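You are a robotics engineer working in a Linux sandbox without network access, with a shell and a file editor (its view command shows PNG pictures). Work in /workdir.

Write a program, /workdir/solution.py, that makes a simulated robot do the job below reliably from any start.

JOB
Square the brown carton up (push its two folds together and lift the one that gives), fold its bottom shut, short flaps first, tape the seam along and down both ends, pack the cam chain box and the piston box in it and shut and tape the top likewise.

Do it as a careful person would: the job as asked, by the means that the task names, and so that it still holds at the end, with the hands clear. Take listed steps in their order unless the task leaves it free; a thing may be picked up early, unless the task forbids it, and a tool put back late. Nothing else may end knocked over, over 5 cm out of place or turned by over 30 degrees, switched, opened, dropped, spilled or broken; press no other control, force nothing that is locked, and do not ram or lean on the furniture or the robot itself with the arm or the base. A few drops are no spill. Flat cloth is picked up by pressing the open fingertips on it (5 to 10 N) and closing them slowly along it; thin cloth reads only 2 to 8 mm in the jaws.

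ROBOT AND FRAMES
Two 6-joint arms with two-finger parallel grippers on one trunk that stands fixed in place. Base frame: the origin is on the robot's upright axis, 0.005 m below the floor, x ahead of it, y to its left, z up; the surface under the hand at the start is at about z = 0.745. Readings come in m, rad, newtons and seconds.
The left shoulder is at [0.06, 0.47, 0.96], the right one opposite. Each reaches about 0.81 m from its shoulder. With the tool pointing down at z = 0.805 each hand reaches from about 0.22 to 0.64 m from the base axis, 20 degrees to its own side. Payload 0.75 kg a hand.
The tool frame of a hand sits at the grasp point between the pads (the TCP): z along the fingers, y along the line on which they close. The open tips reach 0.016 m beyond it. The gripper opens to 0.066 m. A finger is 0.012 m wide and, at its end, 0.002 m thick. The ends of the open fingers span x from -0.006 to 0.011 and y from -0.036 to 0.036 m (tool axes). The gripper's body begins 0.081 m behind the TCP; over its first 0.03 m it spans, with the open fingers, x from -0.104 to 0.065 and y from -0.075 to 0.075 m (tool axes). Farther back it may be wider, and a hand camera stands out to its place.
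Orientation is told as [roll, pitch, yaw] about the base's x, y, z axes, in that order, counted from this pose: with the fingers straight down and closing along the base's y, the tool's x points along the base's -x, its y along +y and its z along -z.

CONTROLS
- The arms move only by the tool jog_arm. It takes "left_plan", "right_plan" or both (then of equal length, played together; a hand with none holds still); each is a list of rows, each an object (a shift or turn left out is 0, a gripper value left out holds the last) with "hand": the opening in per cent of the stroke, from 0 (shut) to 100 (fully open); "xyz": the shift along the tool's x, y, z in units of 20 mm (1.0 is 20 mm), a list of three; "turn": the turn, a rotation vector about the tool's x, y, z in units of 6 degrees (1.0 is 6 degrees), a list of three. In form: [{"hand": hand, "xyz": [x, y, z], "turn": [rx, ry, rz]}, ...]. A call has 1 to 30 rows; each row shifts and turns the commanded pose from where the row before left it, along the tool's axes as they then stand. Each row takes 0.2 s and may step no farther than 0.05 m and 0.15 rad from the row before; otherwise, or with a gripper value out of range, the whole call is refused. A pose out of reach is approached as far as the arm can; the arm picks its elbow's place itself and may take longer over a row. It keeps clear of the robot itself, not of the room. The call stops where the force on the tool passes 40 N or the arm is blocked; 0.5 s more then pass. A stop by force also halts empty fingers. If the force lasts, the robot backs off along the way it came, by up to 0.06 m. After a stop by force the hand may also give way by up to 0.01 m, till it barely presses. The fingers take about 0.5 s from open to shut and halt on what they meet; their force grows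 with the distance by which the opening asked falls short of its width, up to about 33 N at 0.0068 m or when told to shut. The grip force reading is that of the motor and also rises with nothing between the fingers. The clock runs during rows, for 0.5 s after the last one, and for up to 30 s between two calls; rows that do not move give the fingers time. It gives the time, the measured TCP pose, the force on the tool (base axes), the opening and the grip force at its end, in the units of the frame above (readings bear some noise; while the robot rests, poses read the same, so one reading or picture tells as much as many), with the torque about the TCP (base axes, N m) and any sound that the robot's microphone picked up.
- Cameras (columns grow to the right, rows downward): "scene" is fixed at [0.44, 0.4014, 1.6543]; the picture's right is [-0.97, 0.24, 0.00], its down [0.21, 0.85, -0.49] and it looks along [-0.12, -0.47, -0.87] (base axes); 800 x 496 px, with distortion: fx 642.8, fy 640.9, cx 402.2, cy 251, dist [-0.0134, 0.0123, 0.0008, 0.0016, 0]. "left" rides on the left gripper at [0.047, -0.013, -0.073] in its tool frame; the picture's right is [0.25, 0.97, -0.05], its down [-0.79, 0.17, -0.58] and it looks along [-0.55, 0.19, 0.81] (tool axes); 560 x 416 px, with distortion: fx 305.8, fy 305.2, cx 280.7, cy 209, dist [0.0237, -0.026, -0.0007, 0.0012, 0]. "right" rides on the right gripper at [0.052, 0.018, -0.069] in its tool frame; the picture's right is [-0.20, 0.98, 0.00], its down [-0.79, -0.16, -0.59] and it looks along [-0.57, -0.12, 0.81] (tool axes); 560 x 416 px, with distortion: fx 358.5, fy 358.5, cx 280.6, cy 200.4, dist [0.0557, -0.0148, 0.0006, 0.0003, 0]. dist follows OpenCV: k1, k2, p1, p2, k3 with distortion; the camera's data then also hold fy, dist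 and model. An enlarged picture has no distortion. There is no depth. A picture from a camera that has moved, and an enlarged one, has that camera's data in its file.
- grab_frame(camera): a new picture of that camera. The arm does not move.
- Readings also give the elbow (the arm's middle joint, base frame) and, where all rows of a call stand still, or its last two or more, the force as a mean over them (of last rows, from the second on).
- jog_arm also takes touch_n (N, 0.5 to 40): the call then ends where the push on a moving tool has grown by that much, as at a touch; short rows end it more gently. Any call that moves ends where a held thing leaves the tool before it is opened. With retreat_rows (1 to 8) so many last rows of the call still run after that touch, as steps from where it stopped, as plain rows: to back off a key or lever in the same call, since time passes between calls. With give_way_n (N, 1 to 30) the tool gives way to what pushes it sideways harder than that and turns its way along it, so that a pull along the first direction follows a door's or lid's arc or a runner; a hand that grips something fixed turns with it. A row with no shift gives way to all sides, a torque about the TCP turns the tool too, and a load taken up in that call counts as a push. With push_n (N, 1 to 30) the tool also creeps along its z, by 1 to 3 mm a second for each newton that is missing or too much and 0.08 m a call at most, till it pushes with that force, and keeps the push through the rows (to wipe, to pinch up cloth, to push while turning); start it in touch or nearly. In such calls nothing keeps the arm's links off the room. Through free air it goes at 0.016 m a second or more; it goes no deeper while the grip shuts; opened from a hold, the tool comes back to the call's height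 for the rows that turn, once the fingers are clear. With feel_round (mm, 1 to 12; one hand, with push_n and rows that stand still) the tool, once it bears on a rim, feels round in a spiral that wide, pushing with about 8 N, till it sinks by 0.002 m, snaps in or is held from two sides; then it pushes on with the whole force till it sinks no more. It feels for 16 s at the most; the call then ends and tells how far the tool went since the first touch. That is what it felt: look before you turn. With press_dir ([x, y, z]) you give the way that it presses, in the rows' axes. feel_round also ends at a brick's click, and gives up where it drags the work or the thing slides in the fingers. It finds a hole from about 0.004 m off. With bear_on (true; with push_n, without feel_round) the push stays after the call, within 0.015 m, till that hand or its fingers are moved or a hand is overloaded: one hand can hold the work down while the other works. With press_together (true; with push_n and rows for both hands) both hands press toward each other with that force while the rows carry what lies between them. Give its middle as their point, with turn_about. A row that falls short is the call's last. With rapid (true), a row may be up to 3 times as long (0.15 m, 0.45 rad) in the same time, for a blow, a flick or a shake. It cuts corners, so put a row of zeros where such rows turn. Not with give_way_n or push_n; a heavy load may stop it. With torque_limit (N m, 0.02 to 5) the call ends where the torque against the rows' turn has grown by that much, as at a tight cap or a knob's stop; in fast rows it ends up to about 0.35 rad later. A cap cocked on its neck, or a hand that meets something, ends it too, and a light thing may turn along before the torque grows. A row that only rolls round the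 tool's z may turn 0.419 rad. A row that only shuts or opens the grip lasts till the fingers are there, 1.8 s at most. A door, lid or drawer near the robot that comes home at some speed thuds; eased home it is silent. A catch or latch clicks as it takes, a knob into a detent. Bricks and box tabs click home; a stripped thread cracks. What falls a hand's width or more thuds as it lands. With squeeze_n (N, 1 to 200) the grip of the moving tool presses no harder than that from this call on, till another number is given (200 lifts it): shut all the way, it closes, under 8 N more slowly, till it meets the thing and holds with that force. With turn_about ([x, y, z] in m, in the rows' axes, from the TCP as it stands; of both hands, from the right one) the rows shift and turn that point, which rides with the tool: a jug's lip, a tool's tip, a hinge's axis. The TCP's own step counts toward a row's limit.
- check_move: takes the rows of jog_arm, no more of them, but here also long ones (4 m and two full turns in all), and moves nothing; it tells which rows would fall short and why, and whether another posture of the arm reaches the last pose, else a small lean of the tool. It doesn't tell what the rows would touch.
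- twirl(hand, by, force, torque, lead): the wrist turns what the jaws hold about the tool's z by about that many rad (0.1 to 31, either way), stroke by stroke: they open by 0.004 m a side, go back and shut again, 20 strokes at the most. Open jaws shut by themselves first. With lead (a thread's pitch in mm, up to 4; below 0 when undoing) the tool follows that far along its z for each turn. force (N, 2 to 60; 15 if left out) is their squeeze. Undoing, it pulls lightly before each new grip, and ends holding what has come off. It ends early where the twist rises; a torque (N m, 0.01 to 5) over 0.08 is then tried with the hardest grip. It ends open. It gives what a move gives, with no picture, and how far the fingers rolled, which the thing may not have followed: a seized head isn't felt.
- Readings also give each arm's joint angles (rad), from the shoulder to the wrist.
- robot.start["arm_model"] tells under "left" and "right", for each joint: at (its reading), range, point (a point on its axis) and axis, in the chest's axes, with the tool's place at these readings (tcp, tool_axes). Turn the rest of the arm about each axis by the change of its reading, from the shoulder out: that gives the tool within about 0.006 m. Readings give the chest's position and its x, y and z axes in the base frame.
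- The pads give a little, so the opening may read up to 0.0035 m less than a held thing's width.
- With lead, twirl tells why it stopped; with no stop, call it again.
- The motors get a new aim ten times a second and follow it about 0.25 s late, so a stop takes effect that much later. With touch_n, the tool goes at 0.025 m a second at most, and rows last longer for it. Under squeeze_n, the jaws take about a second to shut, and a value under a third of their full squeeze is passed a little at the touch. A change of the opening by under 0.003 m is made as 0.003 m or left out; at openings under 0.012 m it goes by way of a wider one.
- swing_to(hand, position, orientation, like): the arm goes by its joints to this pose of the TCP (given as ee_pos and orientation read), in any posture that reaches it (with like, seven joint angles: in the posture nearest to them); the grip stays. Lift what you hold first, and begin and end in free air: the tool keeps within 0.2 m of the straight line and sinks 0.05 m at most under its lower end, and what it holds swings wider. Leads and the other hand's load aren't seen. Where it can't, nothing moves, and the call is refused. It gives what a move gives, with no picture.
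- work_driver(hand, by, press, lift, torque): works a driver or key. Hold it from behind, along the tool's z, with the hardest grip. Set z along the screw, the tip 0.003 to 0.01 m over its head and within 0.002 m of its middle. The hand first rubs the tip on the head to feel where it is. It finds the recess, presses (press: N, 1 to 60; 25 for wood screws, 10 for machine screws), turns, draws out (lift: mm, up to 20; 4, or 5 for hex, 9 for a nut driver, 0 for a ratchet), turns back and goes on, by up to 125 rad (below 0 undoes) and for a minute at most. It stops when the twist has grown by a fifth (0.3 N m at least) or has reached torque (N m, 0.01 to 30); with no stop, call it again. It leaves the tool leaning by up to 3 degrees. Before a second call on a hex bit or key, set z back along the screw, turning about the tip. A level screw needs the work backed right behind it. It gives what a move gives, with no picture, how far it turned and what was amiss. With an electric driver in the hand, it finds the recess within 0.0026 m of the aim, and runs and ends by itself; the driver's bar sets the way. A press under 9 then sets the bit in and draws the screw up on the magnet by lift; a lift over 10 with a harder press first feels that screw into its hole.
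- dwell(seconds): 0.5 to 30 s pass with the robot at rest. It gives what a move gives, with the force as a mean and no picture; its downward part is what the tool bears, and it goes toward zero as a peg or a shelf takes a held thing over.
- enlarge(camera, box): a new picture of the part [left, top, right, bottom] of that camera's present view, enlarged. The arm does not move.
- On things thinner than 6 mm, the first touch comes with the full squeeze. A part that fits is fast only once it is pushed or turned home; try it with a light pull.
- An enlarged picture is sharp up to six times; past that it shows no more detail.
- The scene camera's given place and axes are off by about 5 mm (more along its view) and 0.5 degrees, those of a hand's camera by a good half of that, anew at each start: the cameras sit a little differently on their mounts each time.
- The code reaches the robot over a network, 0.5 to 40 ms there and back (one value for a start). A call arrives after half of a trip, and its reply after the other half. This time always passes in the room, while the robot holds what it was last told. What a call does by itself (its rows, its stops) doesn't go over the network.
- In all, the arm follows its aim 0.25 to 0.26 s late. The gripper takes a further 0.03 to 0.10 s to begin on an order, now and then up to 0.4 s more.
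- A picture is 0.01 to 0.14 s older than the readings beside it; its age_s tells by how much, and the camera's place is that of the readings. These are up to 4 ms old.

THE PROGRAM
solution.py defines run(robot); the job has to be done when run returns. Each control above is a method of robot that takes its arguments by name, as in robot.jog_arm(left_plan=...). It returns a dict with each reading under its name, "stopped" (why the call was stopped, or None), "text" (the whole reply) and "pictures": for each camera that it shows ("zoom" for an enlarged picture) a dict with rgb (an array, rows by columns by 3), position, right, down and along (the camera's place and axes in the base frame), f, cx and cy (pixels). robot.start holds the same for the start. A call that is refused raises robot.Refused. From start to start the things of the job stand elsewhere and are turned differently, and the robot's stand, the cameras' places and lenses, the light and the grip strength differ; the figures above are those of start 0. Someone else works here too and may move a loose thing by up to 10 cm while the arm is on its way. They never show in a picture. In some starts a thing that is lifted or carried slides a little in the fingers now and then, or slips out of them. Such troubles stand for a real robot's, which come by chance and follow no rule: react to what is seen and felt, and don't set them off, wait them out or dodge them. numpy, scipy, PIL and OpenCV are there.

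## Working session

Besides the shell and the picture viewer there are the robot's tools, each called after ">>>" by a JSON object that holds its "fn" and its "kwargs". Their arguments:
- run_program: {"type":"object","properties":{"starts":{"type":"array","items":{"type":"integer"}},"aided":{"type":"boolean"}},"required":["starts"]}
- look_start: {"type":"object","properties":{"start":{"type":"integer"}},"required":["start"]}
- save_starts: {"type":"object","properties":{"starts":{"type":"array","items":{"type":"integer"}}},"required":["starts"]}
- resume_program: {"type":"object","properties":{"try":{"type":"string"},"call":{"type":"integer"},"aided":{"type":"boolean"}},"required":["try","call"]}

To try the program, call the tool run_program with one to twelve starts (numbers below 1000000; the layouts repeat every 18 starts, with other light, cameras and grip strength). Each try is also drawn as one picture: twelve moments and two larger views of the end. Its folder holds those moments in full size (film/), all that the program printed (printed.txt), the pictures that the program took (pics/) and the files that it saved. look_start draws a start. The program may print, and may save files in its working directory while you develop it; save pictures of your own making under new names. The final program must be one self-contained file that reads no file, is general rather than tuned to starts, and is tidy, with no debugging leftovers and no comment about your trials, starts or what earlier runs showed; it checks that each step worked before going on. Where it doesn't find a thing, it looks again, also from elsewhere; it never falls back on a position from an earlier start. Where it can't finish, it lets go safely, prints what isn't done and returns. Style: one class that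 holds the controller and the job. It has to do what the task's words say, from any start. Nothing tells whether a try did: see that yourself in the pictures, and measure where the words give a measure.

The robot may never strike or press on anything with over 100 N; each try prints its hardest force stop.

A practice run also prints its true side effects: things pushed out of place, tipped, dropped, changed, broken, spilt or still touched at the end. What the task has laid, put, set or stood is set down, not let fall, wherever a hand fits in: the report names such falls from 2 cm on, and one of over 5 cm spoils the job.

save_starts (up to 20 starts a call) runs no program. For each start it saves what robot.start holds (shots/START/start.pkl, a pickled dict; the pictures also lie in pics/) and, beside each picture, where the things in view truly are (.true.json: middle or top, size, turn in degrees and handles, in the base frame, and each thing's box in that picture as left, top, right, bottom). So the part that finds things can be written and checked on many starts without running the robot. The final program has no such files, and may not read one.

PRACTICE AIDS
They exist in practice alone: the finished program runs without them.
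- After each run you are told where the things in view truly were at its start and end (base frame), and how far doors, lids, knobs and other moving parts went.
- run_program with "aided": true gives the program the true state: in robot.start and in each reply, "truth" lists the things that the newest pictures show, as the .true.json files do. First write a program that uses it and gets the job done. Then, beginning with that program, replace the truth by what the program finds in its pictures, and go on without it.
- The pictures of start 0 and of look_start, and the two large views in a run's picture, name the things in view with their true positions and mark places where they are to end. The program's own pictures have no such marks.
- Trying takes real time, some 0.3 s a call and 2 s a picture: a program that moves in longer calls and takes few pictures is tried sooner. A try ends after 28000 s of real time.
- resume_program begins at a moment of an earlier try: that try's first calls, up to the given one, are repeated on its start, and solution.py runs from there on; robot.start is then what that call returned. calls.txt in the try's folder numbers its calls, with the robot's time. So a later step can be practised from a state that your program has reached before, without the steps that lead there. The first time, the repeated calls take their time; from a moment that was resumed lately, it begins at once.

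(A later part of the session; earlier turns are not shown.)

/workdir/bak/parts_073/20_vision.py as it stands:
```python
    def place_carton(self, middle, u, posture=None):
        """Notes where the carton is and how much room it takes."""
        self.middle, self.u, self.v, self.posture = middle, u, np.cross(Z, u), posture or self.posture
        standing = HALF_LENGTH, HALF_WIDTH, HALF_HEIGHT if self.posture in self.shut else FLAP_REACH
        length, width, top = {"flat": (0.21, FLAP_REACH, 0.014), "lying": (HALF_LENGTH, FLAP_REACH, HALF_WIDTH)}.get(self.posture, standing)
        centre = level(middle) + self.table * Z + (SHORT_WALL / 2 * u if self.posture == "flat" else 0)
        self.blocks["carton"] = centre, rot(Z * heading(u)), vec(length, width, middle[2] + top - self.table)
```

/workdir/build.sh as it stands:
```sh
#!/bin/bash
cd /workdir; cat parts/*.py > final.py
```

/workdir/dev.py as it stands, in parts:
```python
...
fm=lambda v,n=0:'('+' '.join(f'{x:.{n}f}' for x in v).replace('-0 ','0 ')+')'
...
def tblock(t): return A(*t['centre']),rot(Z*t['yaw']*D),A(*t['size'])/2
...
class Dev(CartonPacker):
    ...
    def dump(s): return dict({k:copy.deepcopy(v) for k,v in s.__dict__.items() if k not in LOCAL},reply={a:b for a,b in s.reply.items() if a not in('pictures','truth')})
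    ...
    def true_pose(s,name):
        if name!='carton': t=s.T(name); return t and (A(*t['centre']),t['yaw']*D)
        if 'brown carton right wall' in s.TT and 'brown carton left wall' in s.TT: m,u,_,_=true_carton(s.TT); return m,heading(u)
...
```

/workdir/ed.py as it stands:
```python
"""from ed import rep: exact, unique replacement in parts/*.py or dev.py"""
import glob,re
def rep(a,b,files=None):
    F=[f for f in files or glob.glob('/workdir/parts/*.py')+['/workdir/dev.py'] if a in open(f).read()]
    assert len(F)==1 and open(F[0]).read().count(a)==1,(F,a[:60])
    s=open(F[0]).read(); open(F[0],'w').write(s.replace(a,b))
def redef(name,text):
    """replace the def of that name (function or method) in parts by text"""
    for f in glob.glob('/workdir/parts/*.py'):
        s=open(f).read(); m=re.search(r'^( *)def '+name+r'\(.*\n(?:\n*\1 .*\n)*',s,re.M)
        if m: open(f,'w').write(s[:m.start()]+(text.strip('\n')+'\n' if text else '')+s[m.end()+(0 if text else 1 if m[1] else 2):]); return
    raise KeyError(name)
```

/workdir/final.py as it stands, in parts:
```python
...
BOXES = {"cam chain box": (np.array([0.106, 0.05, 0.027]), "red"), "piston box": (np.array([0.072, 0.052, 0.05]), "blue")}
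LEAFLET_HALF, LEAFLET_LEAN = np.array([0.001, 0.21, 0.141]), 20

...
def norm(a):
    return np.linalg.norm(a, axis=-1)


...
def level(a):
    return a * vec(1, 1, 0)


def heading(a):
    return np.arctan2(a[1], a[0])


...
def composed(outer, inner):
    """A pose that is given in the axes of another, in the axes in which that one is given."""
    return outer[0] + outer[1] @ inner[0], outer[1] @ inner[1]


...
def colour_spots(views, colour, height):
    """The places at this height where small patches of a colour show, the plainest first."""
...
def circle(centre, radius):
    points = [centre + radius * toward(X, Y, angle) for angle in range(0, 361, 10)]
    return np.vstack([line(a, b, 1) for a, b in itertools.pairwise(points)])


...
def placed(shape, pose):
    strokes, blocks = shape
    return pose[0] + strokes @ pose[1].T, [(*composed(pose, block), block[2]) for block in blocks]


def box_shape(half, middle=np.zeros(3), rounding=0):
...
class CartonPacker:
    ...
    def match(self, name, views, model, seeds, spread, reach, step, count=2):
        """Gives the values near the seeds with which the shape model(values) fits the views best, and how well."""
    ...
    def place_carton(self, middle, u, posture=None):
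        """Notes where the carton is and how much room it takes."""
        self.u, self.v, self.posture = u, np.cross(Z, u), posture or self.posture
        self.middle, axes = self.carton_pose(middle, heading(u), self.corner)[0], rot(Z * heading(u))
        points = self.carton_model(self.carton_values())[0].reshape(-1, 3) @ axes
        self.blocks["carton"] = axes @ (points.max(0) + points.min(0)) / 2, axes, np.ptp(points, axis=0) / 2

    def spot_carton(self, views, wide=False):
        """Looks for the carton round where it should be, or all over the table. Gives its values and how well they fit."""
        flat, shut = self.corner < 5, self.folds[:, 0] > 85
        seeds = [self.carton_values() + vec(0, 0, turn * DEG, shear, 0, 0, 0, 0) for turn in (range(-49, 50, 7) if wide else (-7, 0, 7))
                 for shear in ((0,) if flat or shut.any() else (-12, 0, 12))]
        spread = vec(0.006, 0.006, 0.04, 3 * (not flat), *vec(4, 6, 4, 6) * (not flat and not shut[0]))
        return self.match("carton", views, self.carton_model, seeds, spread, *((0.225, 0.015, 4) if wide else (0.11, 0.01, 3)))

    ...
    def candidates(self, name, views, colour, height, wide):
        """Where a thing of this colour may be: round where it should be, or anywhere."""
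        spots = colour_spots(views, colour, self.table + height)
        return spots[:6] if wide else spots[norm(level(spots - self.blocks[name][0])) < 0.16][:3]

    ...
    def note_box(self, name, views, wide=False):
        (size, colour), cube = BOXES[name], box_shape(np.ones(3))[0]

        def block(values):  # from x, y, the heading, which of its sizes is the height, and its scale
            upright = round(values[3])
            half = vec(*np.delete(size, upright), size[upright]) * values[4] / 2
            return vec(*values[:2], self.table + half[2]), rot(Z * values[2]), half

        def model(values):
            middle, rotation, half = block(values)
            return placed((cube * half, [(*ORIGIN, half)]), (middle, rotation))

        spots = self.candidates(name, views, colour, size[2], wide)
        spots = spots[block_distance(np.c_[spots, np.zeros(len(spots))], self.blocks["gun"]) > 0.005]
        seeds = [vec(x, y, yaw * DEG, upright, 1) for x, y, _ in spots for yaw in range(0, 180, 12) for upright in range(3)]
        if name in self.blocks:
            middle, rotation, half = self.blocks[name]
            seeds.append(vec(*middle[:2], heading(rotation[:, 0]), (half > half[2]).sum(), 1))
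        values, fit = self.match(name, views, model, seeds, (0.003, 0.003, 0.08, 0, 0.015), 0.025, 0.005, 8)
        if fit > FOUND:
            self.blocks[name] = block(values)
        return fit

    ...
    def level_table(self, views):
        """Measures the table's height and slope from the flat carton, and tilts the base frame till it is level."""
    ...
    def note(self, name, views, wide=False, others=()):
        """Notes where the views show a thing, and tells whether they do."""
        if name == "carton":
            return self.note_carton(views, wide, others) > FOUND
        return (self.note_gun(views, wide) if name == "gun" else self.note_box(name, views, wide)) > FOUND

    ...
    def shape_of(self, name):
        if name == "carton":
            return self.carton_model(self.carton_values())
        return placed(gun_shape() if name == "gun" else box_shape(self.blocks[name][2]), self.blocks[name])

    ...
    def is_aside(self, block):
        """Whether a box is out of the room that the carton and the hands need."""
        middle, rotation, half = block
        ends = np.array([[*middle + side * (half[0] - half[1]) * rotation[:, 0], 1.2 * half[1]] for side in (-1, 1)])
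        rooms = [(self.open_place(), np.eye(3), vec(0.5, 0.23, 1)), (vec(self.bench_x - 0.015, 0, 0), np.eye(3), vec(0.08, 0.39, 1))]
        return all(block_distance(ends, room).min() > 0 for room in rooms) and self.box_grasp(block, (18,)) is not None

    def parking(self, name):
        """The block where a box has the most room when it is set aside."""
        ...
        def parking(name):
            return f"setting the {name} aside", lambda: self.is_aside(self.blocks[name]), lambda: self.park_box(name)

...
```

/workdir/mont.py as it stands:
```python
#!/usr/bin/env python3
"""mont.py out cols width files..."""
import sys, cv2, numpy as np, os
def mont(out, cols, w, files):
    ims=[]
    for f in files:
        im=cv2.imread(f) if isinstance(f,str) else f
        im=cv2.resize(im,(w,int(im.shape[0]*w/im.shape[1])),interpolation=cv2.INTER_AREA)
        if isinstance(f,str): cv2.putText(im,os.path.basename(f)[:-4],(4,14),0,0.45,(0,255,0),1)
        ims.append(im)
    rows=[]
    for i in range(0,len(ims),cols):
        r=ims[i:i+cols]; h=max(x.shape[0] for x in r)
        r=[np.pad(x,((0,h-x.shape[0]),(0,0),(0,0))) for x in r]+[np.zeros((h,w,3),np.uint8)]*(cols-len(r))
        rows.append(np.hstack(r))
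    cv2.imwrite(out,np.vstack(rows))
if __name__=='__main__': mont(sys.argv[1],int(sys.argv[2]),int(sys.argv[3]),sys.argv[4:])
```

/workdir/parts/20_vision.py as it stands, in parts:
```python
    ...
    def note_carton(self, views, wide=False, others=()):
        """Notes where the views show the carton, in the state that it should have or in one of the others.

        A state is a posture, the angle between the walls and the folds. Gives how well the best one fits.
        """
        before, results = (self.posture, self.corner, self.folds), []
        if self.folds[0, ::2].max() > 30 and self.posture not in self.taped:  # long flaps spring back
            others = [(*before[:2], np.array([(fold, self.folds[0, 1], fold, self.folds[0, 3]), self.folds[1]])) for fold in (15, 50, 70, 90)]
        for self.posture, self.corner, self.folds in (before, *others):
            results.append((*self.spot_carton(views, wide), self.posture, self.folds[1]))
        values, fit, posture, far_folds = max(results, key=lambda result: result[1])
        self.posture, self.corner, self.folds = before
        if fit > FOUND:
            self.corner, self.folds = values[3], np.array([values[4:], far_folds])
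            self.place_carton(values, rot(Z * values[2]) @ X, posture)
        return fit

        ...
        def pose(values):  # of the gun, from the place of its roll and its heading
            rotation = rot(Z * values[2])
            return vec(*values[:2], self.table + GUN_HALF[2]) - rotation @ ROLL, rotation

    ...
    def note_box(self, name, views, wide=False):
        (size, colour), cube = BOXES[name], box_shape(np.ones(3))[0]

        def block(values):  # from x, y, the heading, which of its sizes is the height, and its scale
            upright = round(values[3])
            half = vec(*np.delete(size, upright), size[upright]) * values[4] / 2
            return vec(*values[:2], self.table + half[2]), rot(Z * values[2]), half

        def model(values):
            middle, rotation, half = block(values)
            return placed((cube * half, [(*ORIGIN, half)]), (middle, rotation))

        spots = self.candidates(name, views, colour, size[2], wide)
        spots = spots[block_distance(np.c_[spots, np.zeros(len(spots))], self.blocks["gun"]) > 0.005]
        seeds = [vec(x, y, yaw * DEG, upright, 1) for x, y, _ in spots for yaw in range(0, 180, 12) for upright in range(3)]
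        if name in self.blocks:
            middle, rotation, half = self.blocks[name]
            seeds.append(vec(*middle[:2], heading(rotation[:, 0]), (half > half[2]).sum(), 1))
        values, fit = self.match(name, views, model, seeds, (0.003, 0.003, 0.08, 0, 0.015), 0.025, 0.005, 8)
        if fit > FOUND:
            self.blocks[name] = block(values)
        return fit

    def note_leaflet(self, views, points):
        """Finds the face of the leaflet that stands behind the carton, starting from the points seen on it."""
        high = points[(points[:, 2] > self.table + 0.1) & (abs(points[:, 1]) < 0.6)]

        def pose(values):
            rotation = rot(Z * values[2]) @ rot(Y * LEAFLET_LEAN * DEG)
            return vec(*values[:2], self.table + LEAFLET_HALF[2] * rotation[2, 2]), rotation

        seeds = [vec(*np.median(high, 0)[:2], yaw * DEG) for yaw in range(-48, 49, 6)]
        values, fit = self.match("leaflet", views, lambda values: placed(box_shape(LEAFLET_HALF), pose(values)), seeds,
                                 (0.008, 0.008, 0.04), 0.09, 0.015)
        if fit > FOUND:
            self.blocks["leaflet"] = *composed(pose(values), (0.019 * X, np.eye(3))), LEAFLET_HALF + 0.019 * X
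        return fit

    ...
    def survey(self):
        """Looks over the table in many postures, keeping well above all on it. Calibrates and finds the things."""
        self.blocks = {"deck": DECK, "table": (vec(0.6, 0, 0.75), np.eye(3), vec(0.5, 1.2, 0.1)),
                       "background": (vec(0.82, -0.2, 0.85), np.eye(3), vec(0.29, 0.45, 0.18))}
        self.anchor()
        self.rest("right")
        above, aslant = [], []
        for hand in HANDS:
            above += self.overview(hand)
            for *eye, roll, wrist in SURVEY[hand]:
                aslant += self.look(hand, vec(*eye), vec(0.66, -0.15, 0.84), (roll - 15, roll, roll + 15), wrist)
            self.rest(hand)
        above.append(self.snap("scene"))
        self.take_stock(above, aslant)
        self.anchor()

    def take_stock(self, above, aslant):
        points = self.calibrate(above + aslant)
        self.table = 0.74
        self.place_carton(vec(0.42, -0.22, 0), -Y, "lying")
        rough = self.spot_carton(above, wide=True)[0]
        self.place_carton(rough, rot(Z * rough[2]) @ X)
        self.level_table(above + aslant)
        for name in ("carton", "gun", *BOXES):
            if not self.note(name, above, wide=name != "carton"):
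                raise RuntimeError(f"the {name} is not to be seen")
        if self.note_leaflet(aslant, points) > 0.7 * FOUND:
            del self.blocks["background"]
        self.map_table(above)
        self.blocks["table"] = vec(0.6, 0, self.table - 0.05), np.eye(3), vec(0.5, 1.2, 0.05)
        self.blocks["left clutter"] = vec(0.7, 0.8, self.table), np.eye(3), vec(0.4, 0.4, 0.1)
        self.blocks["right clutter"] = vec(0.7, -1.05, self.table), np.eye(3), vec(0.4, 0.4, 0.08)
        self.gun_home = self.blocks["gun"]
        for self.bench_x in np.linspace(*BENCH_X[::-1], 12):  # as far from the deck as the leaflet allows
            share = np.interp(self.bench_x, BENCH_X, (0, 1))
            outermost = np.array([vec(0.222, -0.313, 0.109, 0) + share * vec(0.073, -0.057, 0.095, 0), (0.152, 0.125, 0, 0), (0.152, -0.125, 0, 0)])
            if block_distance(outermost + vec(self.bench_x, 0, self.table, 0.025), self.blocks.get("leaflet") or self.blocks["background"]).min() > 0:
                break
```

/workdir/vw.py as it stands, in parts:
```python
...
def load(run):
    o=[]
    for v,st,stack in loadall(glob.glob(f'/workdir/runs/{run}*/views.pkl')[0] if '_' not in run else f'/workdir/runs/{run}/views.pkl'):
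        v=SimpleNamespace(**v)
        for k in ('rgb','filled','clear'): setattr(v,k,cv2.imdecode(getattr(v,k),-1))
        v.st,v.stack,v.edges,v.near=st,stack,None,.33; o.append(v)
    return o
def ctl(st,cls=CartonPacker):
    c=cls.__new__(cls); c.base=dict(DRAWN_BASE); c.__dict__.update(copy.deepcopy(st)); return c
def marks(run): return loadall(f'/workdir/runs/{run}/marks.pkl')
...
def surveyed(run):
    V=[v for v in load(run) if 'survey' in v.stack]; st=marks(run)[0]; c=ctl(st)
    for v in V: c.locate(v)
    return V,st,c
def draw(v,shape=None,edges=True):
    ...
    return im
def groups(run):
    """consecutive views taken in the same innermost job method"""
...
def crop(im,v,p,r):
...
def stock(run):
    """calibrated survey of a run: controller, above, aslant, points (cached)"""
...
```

```bash
cd /workdir && python3 - <<'E'
from ed import *
rep('np.array([0.001, 0.21, 0.141]), 20','np.array([0.001, 0.21, 0.15]), 30')
rep('self.table + LEAFLET_HALF[2] * rotation[2, 2])','self.table + 0.005 + LEAFLET_HALF[2] * rotation[2, 2])')
rep('''        if fit > FOUND:
            self.blocks["leaflet"] = *composed(pose(values), (0.019 * X, np.eye(3))), LEAFLET_HALF + 0.019 * X
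        return fit
''','''        if fit > FOUND:
            self.blocks["leaflet"] = *composed(pose(values), (0.019 * X, np.eye(3))), LEAFLET_HALF + 0.019 * X
''')
rep('''        if self.note_leaflet(aslant, points) > 0.7 * FOUND:
            del self.blocks["background"]
''','''        self.note_leaflet(aslant, points)
''')
rep('"background": (vec(0.82','"leaflet": (vec(0.82',['parts/20_vision.py'])
rep('self.blocks.get("leaflet") or self.blocks["background"]','self.blocks["leaflet"]')
rep('(0.003, 0.003, 0.08, 0, 0.015), 0.025, 0.005, 8)','(0.003, 0.003, 0.08, 0, 0.015), 0.05, 0.005, 8)')
E
grep -n "background" parts/* *.py | grep -v final; ls shots | tr '\n' ' '; ls runs | tail -30 | tr '\n' ' '; du -sh runs; df -h /workdir | tail -1
```

```text
t_survey.py:7:    c.blocks={"deck": DECK, "table": (vec(0.6, 0, 0.75), np.eye(3), vec(0.5, 1.2, 0.1)),"background": (vec(0.82, -0.2, 0.85), np.eye(3), vec(0.29, 0.45, 0.18))}
0 1 10 1000 11 12 13 14 15 16 17 18 19 2 20 21 23 25 3 36 37 4 43 5 6 7 8 9 057_start14 058_start14 059_start14 060_start14 061_start14 062_start14 063_start14 064_start14 065_start14 066_start12 066_start3 066_start5 066_start7 067_start14 068_start14 069_start14 070_start14 071_start14 072_start12 073_start14 074_start12 074_start14 074_start5 075_start12 075_start14 075_start5 076_start0 076_start1 076_start2 076_start3 2.0G	runs
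/dev/vda        252G  3.7G   78G   5% /
```

```bash
cd /workdir && python3 - <<'E'
import json,glob,os
for s in sorted(map(int,os.listdir('shots'))):
    T={}
    for f in glob.glob(f'shots/{s}/pics/*.true.json'):
        d=json.load(open(f)); d=d if isinstance(d,list) else d.get('things',d)
        for t in d: T[t['name']]=t
    o=[]
    for n,t in T.items():
        if 'carton' in n and 'front wall' not in n and n!='brown carton': continue
        c=t.get('centre') or t.get('top')
        if c[1]>-.05 or 'leaf' in n or 'gun' in n: o.append(f"{n[-12:]}({c[0]:.2f},{c[1]:.2f},{t.get('yaw',0):.0f})")
    print(s,' '.join(o))
E
```

```text
0 am chain box(0.35,0.15,-94) piston box(0.49,0.14,86) red tape gun(0.39,-0.51,25)
1 am chain box(0.38,0.10,91) piston box(0.54,0.02,150)
2 am chain box(0.33,0.18,-95) piston box(0.46,0.18,-123) red tape gun(0.46,-0.52,9)
3 am chain box(0.37,0.18,-74) piston box(0.57,0.23,-116) red tape gun(0.44,-0.51,15)
4 am chain box(0.39,0.22,124) piston box(0.52,0.17,78)
5 am chain box(0.33,0.14,5) piston box(0.48,0.15,-108) ue towel tub(0.62,0.41,-91) yellow towel(0.65,0.41,0) red tape gun(0.49,-0.52,-9)
6 am chain box(0.28,0.21,-91) piston box(0.38,0.21,114)
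7 am chain box(0.37,-0.03,129) piston box(0.47,-0.02,-16) red tape gun(0.32,-0.71,-15)
8 am chain box(0.36,0.22,-66) piston box(0.46,0.17,125)
9 am chain box(0.35,0.14,153) piston box(0.43,0.22,-69)
10 am chain box(0.38,0.27,168) piston box(0.53,0.18,-110) red tape gun(0.37,-0.47,-24) ue towel tub(0.65,0.42,-103) yellow towel(0.68,0.41,0)
11 brown carton(0.38,-0.02,-85) am chain box(0.26,0.29,-129) piston box(0.37,0.27,125) yellow towel(0.46,0.58,0) ue towel tub(0.43,0.57,-75)
12 am chain box(0.38,0.22,36) piston box(0.53,0.22,130) red tape gun(0.50,-0.47,0)
13 am chain box(0.33,0.13,-176) piston box(0.44,0.17,172)
14 am chain box(0.37,0.20,-102) piston box(0.48,0.22,-32) red tape gun(0.44,-0.50,-14)
15 am chain box(0.45,0.22,14) piston box(0.57,0.16,150)
16 am chain box(0.35,0.13,103) piston box(0.49,0.24,22) red tape gun(0.47,-0.51,-24)
17 am chain box(0.48,0.07,-92) piston box(0.59,0.09,120) red tape gun(0.40,-0.57,6)
18 am chain box(0.35,0.15,-94) piston box(0.49,0.14,86) red tape gun(0.39,-0.51,25)
19 am chain box(0.38,0.10,91) piston box(0.54,0.02,150)
20 am chain box(0.33,0.18,-95) piston box(0.46,0.18,-123)
21 am chain box(0.37,0.18,-74) piston box(0.57,0.23,-116) red tape gun(0.44,-0.51,15)
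23 am chain box(0.33,0.14,5) piston box(0.48,0.15,-108)
25 am chain box(0.37,-0.03,129) piston box(0.47,-0.02,-16) red tape gun(0.32,-0.71,-15)
36 am chain box(0.35,0.15,-94) piston box(0.49,0.14,86) red tape gun(0.39,-0.51,25)
37 am chain box(0.38,0.10,91) piston box(0.54,0.02,150)
43 am chain box(0.37,-0.03,129) piston box(0.47,-0.02,-16)
1000 am chain box(0.38,0.27,168) piston box(0.53,0.18,-110) red tape gun(0.37,-0.47,-24)
```

```bash
cd /workdir && sed -i 's/"background"/"leaflet"/' t_survey.py && (python3 t_survey.py 076_start0 076_start1 076_start2 066_start7 > /tmp/o1.txt 2>&1; cp view/a.png view/b.png) & (cd /workdir; sleep 2; python3 t_survey.py 076_start3 075_start5 075_start12 075_start14 > /tmp/o2.txt 2>&1); wait; cat /tmp/o1.txt /tmp/o2.txt
```

```text
076_start0  car81 car91(-6 -4 0 -0) gun88(-9 -3 0 -1) cam91(-3 -5 0 0) pis88(-3 -6 1 -0) lea99 x395 z745 16s (-6 -4 -0) {'c': '(475 435 759)', 'p': '(475 435 771)'} 1s
076_start1  car80 car90(2 1 1 0) gun85(3 2 1 0) cam90(1 1 1 -0) pis85(0 2 2 2) lea99 x395 z748 13s (2 1 1) {'c': '(520 240 761)', 'p': '(520 210 774)'} 1s
076_start2  car86 car86(-5 -1 -1 -0) gun92(-5 0 0 0) cam87(-6 -2 -1 0) pis87(-7 -2 0 1) lea97 x395 z740 15s (-5 -1 -1) {'c': '(595 210 753)', 'p': '(505 210 765)'} 1s
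Traceback (most recent call last):
  File "/workdir/t_survey.py", line 5, in <module>
    V=[v for v in load(run) if 'survey' in v.stack]; V=V[:[v.camera for v in V].index('scene')+1]; st=V[-1].st; c=ctl(st,Dev); c.DRY=False; c.line=''
                  ~~~~^^^^^
  File "/workdir/vw.py", line 7, in load
    for v,st,stack in loadall(glob.glob(f'/workdir/runs/{run}*/views.pkl')[0] if '_' not in run else f'/workdir/runs/{run}/views.pkl'):
                      ~~~~~~~^^^^^^^^^^^^^^^^^^^^^^^^^^^^^^^^^^^^^^^^^^^^^^^^^^^^^^^^^^^^^^^^^^^^^^^^^^^^^^^^^^^^^^^^^^^^^^^^^^^^^^^^^
  File "/workdir/dev.py", line 9, in loadall
    f=open(f,'rb'); o=[]
FileNotFoundError: [Errno 2] No such file or directory: '/workdir/runs/066_start7/views.pkl'
076_start3 the piston box is not to be seen  car88 car91(2 4 4 0) gun91(4 4 4 0) cam88(0 3 4 0) pis41
075_start5  car92 car92(-1 0 1 0) gun89(0 0 1 0) cam83(-1 -2 1 -1) pis90(-2 -1 2 0) lea97 x395 z741 13s (-1 0 1) {'c': '(370 435 754)', 'p': '(520 210 766)'} 1s
075_start12  car88 car89(-5 -1 -6 -0) gun90(-4 -1 -5 -0) cam91(-4 -1 -6 -0) pis86(-5 0 -5 -1) lea99 x395 z740 14s (-5 -1 -6) {'c': '(370 495 753)'} 0s
075_start14  car71 car89(2 -1 1 0) gun91(3 0 1 0) cam88(2 -1 1 -0) pis87(2 1 0 -1) lea97 x395 z748 13s (2 -1 1) {'c': '(370 435 762)', 'p': '(505 240 773)'} 1s
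```

```bash
cd /workdir && cat > t_box.py <<'E'
"""t_box.py RUN_startN..: finds the boxes in the survey views (wide) offline"""
from vw import *
ims=[]
for run in sys.argv[1:]:
    V,st,c=surveyed(run); c=ctl(st,Dev); c.DRY=False; c.line=''; V=V[:[v.camera for v in V].index('scene')+1]
    top=[v for v in V if v.axes[2,2]<-.85 or v.camera=='scene']
    for n in (*BOXES,'leaflet'): c.blocks.pop(n,0)
    for n in BOXES:
        t0=time.time(); T=tblock(c.T(n)); S=c.candidates(n,top,BOXES[n][1],BOXES[n][0][2],True); ok=c.note(n,top,True)
        c.line+=f' {time.time()-t0:.0f}s spots'+fm(norm(level(S-T[0]-c.gauge))*1e3)+' size'+fm(T[2]*2e3)
        v=top[1]; ims.append(crop(draw(v,c.shape_of(n) if ok else None,False),v,T[0],.09))
    print(run,c.line)
mont('view/a.png',5,300,ims)
E
python3 t_box.py 076_start0 076_start1 076_start2 076_start3 075_start5 075_start12 075_start14
```

```text
076_start0  cam91(3 -1 0 -0) 1s spots(654 722 26) size(106 50 27) pis88(4 -2 0 1) 2s spots(317 186 9 240 833) size(72 52 50)
076_start1  cam89(0 0 0 -0) 2s spots(806 864 43 27) size(106 50 27) pis89(-2 0 0 1) 2s spots(307 177 192 857 29 918) size(73 52 50)Traceback (most recent call last):
  File "/workdir/t_box.py", line 5, in <module>
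    V,st,c=surveyed(run); c=ctl(st,Dev); c.DRY=False; c.line=''; V=V[:[v.camera for v in V].index('scene')+1]
           ~~~~~~~~^^^^^
  File "/workdir/vw.py", line 33, in surveyed
    V=[v for v in load(run) if 'survey' in v.stack]; st=marks(run)[0]; c=ctl(st)
                                                        ~~~~~^^^^^
  File "/workdir/vw.py", line 14, in marks
    def marks(run): return loadall(f'/workdir/runs/{run}/marks.pkl')
                           ~~~~~~~^^^^^^^^^^^^^^^^^^^^^^^^^^^^^^^^^^
  File "/workdir/dev.py", line 9, in loadall
    f=open(f,'rb'); o=[]
FileNotFoundError: [Errno 2] No such file or directory: '/workdir/runs/076_start2/marks.pkl'
```

View /workdir/view/a.png

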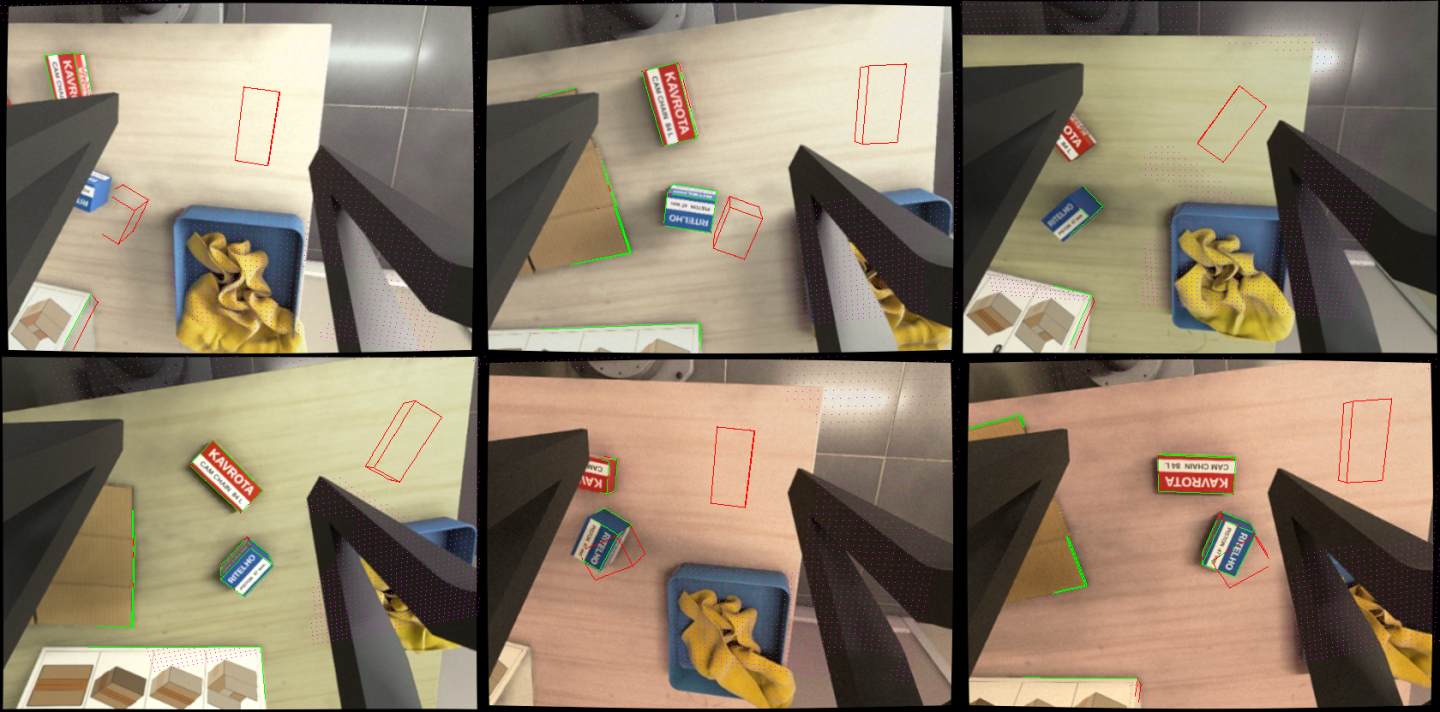

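```bash
cd /workdir && cat > t_box.py <<'E'
"""t_box.py RUN_startN..: finds the boxes in the survey views (wide) offline"""
from vw import *
ims=[]
for run in sys.argv[1:]:
    f=f'/tmp/box_{run}.pkl'
    if not os.path.exists(f):
        c,top,rest,P=stock(run); c.table=.74; c.place_carton(vec(.42,-.22,0),-Y,'lying'); r=c.spot_carton(top,True)[0]; c.place_carton(r,rot(Z*r[2])@X); c.level_table(top+rest); c.note('carton',top); c.note('gun',top,True)
        c.gauge=c.middle-c.true_pose('carton')[0]
        for v in top: v.edges=None
        pickle.dump((c.dump(),top),open(f,'wb'))
    st,top=pickle.load(open(f,'rb')); c=ctl(st,Dev); c.DRY=False; c.line=''
    for n in BOXES:
        t0=time.time(); T=tblock(c.T(n)); S=colour_spots(top,BOXES[n][1],c.table+BOXES[n][0][2]); ok=c.note(n,top,True)
        c.line+=f' {time.time()-t0:.0f}s spots'+fm(norm(level(S-T[0]-c.gauge))*1e2)
        v=top[1]; ims.append(crop(draw(v,c.shape_of(n) if ok else None,False),v,T[0],.09))
    print(run,c.line)
mont('view/a.png',5,280,ims)
E
python3 t_box.py 076_start0 076_start1 076_start2 076_start3 075_start5 075_start12 075_start14
```

```text
076_start0  cam91(2 -1 0 0) 1s spots(65 72 3) pis88(3 -2 1 -0) 2s spots(32 19 1 24 83)
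076_start1  cam89(0 0 0 -0) 2s spots(81 86 4 3) pis88(-2 0 0 1) 3s spots(31 18 19 86 92 3)
076_start2  cam87(-1 -1 0 0) 1s spots(70 4 73) pis87(-3 -1 1 1) 2s spots(28 25 2 18)
076_start3  cam88(-3 -1 0 0) 2s spots(70 75 4 3) pis85(-3 1 0 1) 2s spots(21 26 15 13 89 2 99)
075_start5  cam83(0 -2 1 -1) 1s spots(71 67 3) pis90(-1 -1 1 0) 2s spots(33 22 22 1 83 92 93 99)
075_start12  cam90(1 -1 0 -0) 2s spots(72 71 2 3) pis87(0 1 1 0) 2s spots(31 82 106 1 28 20)
075_start14  cam87(0 1 0 -0) 1s spots(72 4 69) pis86(0 2 0 0) 2s spots(89 28 22 1)
```

View /workdir/view/a.png

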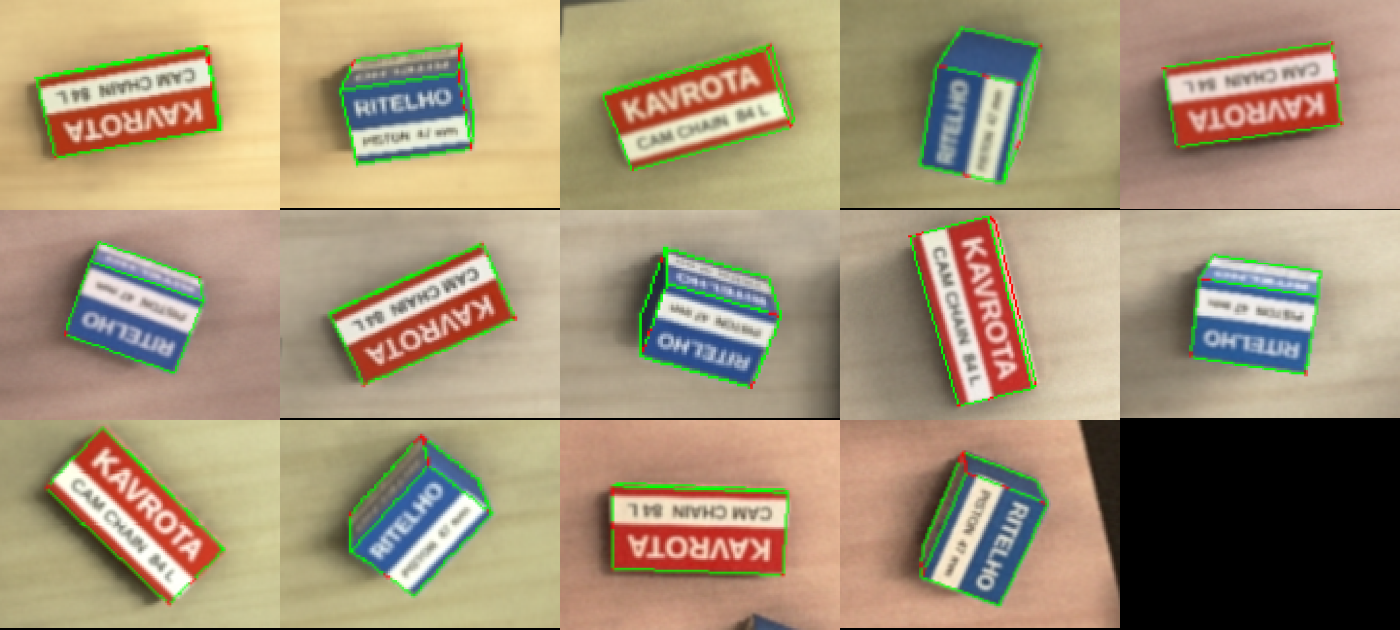

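```bash
cd /workdir && python3 - <<'E'
from ed import *
rep('return spots[:6] if wide else spots[norm(level(spots - self.blocks[name][0])) < 0.16][:3]','return spots[:14] if wide else spots[norm(level(spots - self.blocks[name][0])) < 0.16][:5]')
rep('''        seeds = [vec(x, y, yaw * DEG, upright, 1) for x, y, _ in spots for yaw in range(0, 180, 12) for upright in range(3)]
        if name in self.blocks:
            middle, rotation, half = self.blocks[name]
            seeds.append(vec(*middle[:2], heading(rotation[:, 0]), (half > half[2]).sum(), 1))
        values, fit = self.match(name, views, model, seeds, (0.003, 0.003, 0.08, 0, 0.015), 0.05, 0.005, 8)
''','''        groups = [[vec(x, y, yaw * DEG, upright, 1) for yaw in range(0, 180, 12) for upright in range(3)] for x, y, _ in spots]
        if name in self.blocks:
            middle, rotation, half = self.blocks[name]
            groups.append([vec(*middle[:2], heading(rotation[:, 0]), (half > half[2]).sum(), 1)])
        values, fit = max((self.match(name, views, model, seeds, (0.003, 0.003, 0.08, 0, 0.015), 0.05, 0.005, 4) for seeds in groups),
                          key=lambda result: result[1], default=(None, 0))
''')
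E
python3 t_box.py 076_start0 076_start1 076_start2 076_start3 075_start5 075_start12 075_start14 | sed 's/spots([^)]*)//g'
cat > t_park.py <<'E'
"""t_park.py N..: plan view of the table map and the parking places (states from t_survey)"""
from vw import *
ims=[]
for a in sys.argv[1:]:
    c=ctl(marks(a)[0] if '_' in a else pickle.load(open(f'/tmp/st_{a}.pkl','rb')),Dev); c.DRY=False
    im=np.full((330,520,3),255,'u1'); px=lambda P:np.c_[(.75-P[:,1])*500,(.8-P[:,0])*500].astype(int)
    def rect(b,col): cv2.polylines(im,[cv2.convexHull(px(placed(box_shape(b[2]),b)[0][:,0]))],True,col)
    for p in px(c.taken): cv2.circle(im,p,1,(120,120,120),-1)
    for n in ('carton','leaflet',*BOXES): rect(c.blocks[n],(0,160,0))
    if c.T('tub'): rect(tblock(c.T('tub')),(255,0,0))
    if hasattr(c,'work_room'):
        for b in c.work_room(): rect(b,(0,200,255))
    t=time.time(); o=''
    for n in list(BOXES)[::-1]:
        if not c.is_aside(c.blocks[n]):
            try: c.blocks[n]=b=c.parking(n); rect(b,(0,0,255)); o+=n[0]+fm(b[0][:2]*1e3)
            except RuntimeError as e: o+=str(e)
    cv2.putText(im,f'{a} x{c.bench_x:.3f} {o} {time.time()-t:.0f}s',(5,322),0,.5,(0,0,0)); ims.append(im)
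mont('view/a.png',3,480,ims)
E
python3 t_survey.py 076_start3; python3 t_park.py 0 1 2 3 5 12 14
```

```text
076_start0  cam90(2 -1 0 -0) 1s  pis42 pis42 pis88 pis34 pis24(3 -2 1 -0) 3s 
076_start1  cam89 cam89(0 0 0 -0) 2s  pis36 pis32 pis32 pis37 pis27 pis88(-2 0 0 1) 3s 
076_start2  cam87(-1 -1 0 0) 1s  pis49 pis39 pis87 pis46(-3 -1 1 1) 2s 
076_start3  cam88 cam88(-3 -1 0 0) 2s  pis35 pis46 pis40 pis35 pis37 pis85 pis22(-3 1 0 1) 4s 
075_start5  cam83(0 -2 1 -1) 1s  pis50 pis45 pis39 pis90 pis26 pis23 pis37 pis37(-1 -1 1 0) 4s 
075_start12  cam90 cam90(1 -1 0 -0) 2s  pis49 pis30 pis23 pis87 pis37 pis40(0 1 1 0) 3s 
075_start14  cam87(0 1 0 -0) 1s  pis29 pis34 pis52 pis86(0 2 0 -1) 2s 
076_start3 the piston box is not to be seen  car88 car91(2 4 4 0) gun91(4 4 4 0) cam88 cam88(0 3 4 0) pis35 pis47 pis40 pis40 pis0 pis44 pis27Traceback (most recent call last):
  File "/workdir/t_survey.py", line 18, in <module>
    mont('view/a.png',4 if len(ims)>6 else 3,480,ims)
    ~~~~^^^^^^^^^^^^^^^^^^^^^^^^^^^^^^^^^^^^^^^^^^^^^
  File "/workdir/mont.py", line 16, in mont
    cv2.imwrite(out,np.vstack(rows))
                    ~~~~~~~~~^^^^^^
    return _nx.concatenate(arrs, 0, dtype=dtype, casting=casting)
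           ~~~~~~~~~~~~~~~^^^^^^^^^^^^^^^^^^^^^^^^^^^^^^^^^^^^^^^
ValueError: need at least one array to concatenate
Traceback (most recent call last):
  File "/workdir/t_park.py", line 5, in <module>
    c=ctl(marks(a)[0] if '_' in a else pickle.load(open(f'/tmp/st_{a}.pkl','rb')),Dev); c.DRY=False
                                                   ~~~~^^^^^^^^^^^^^^^^^^^^^^^^^
FileNotFoundError: [Errno 2] No such file or directory: '/tmp/st_3.pkl'
```

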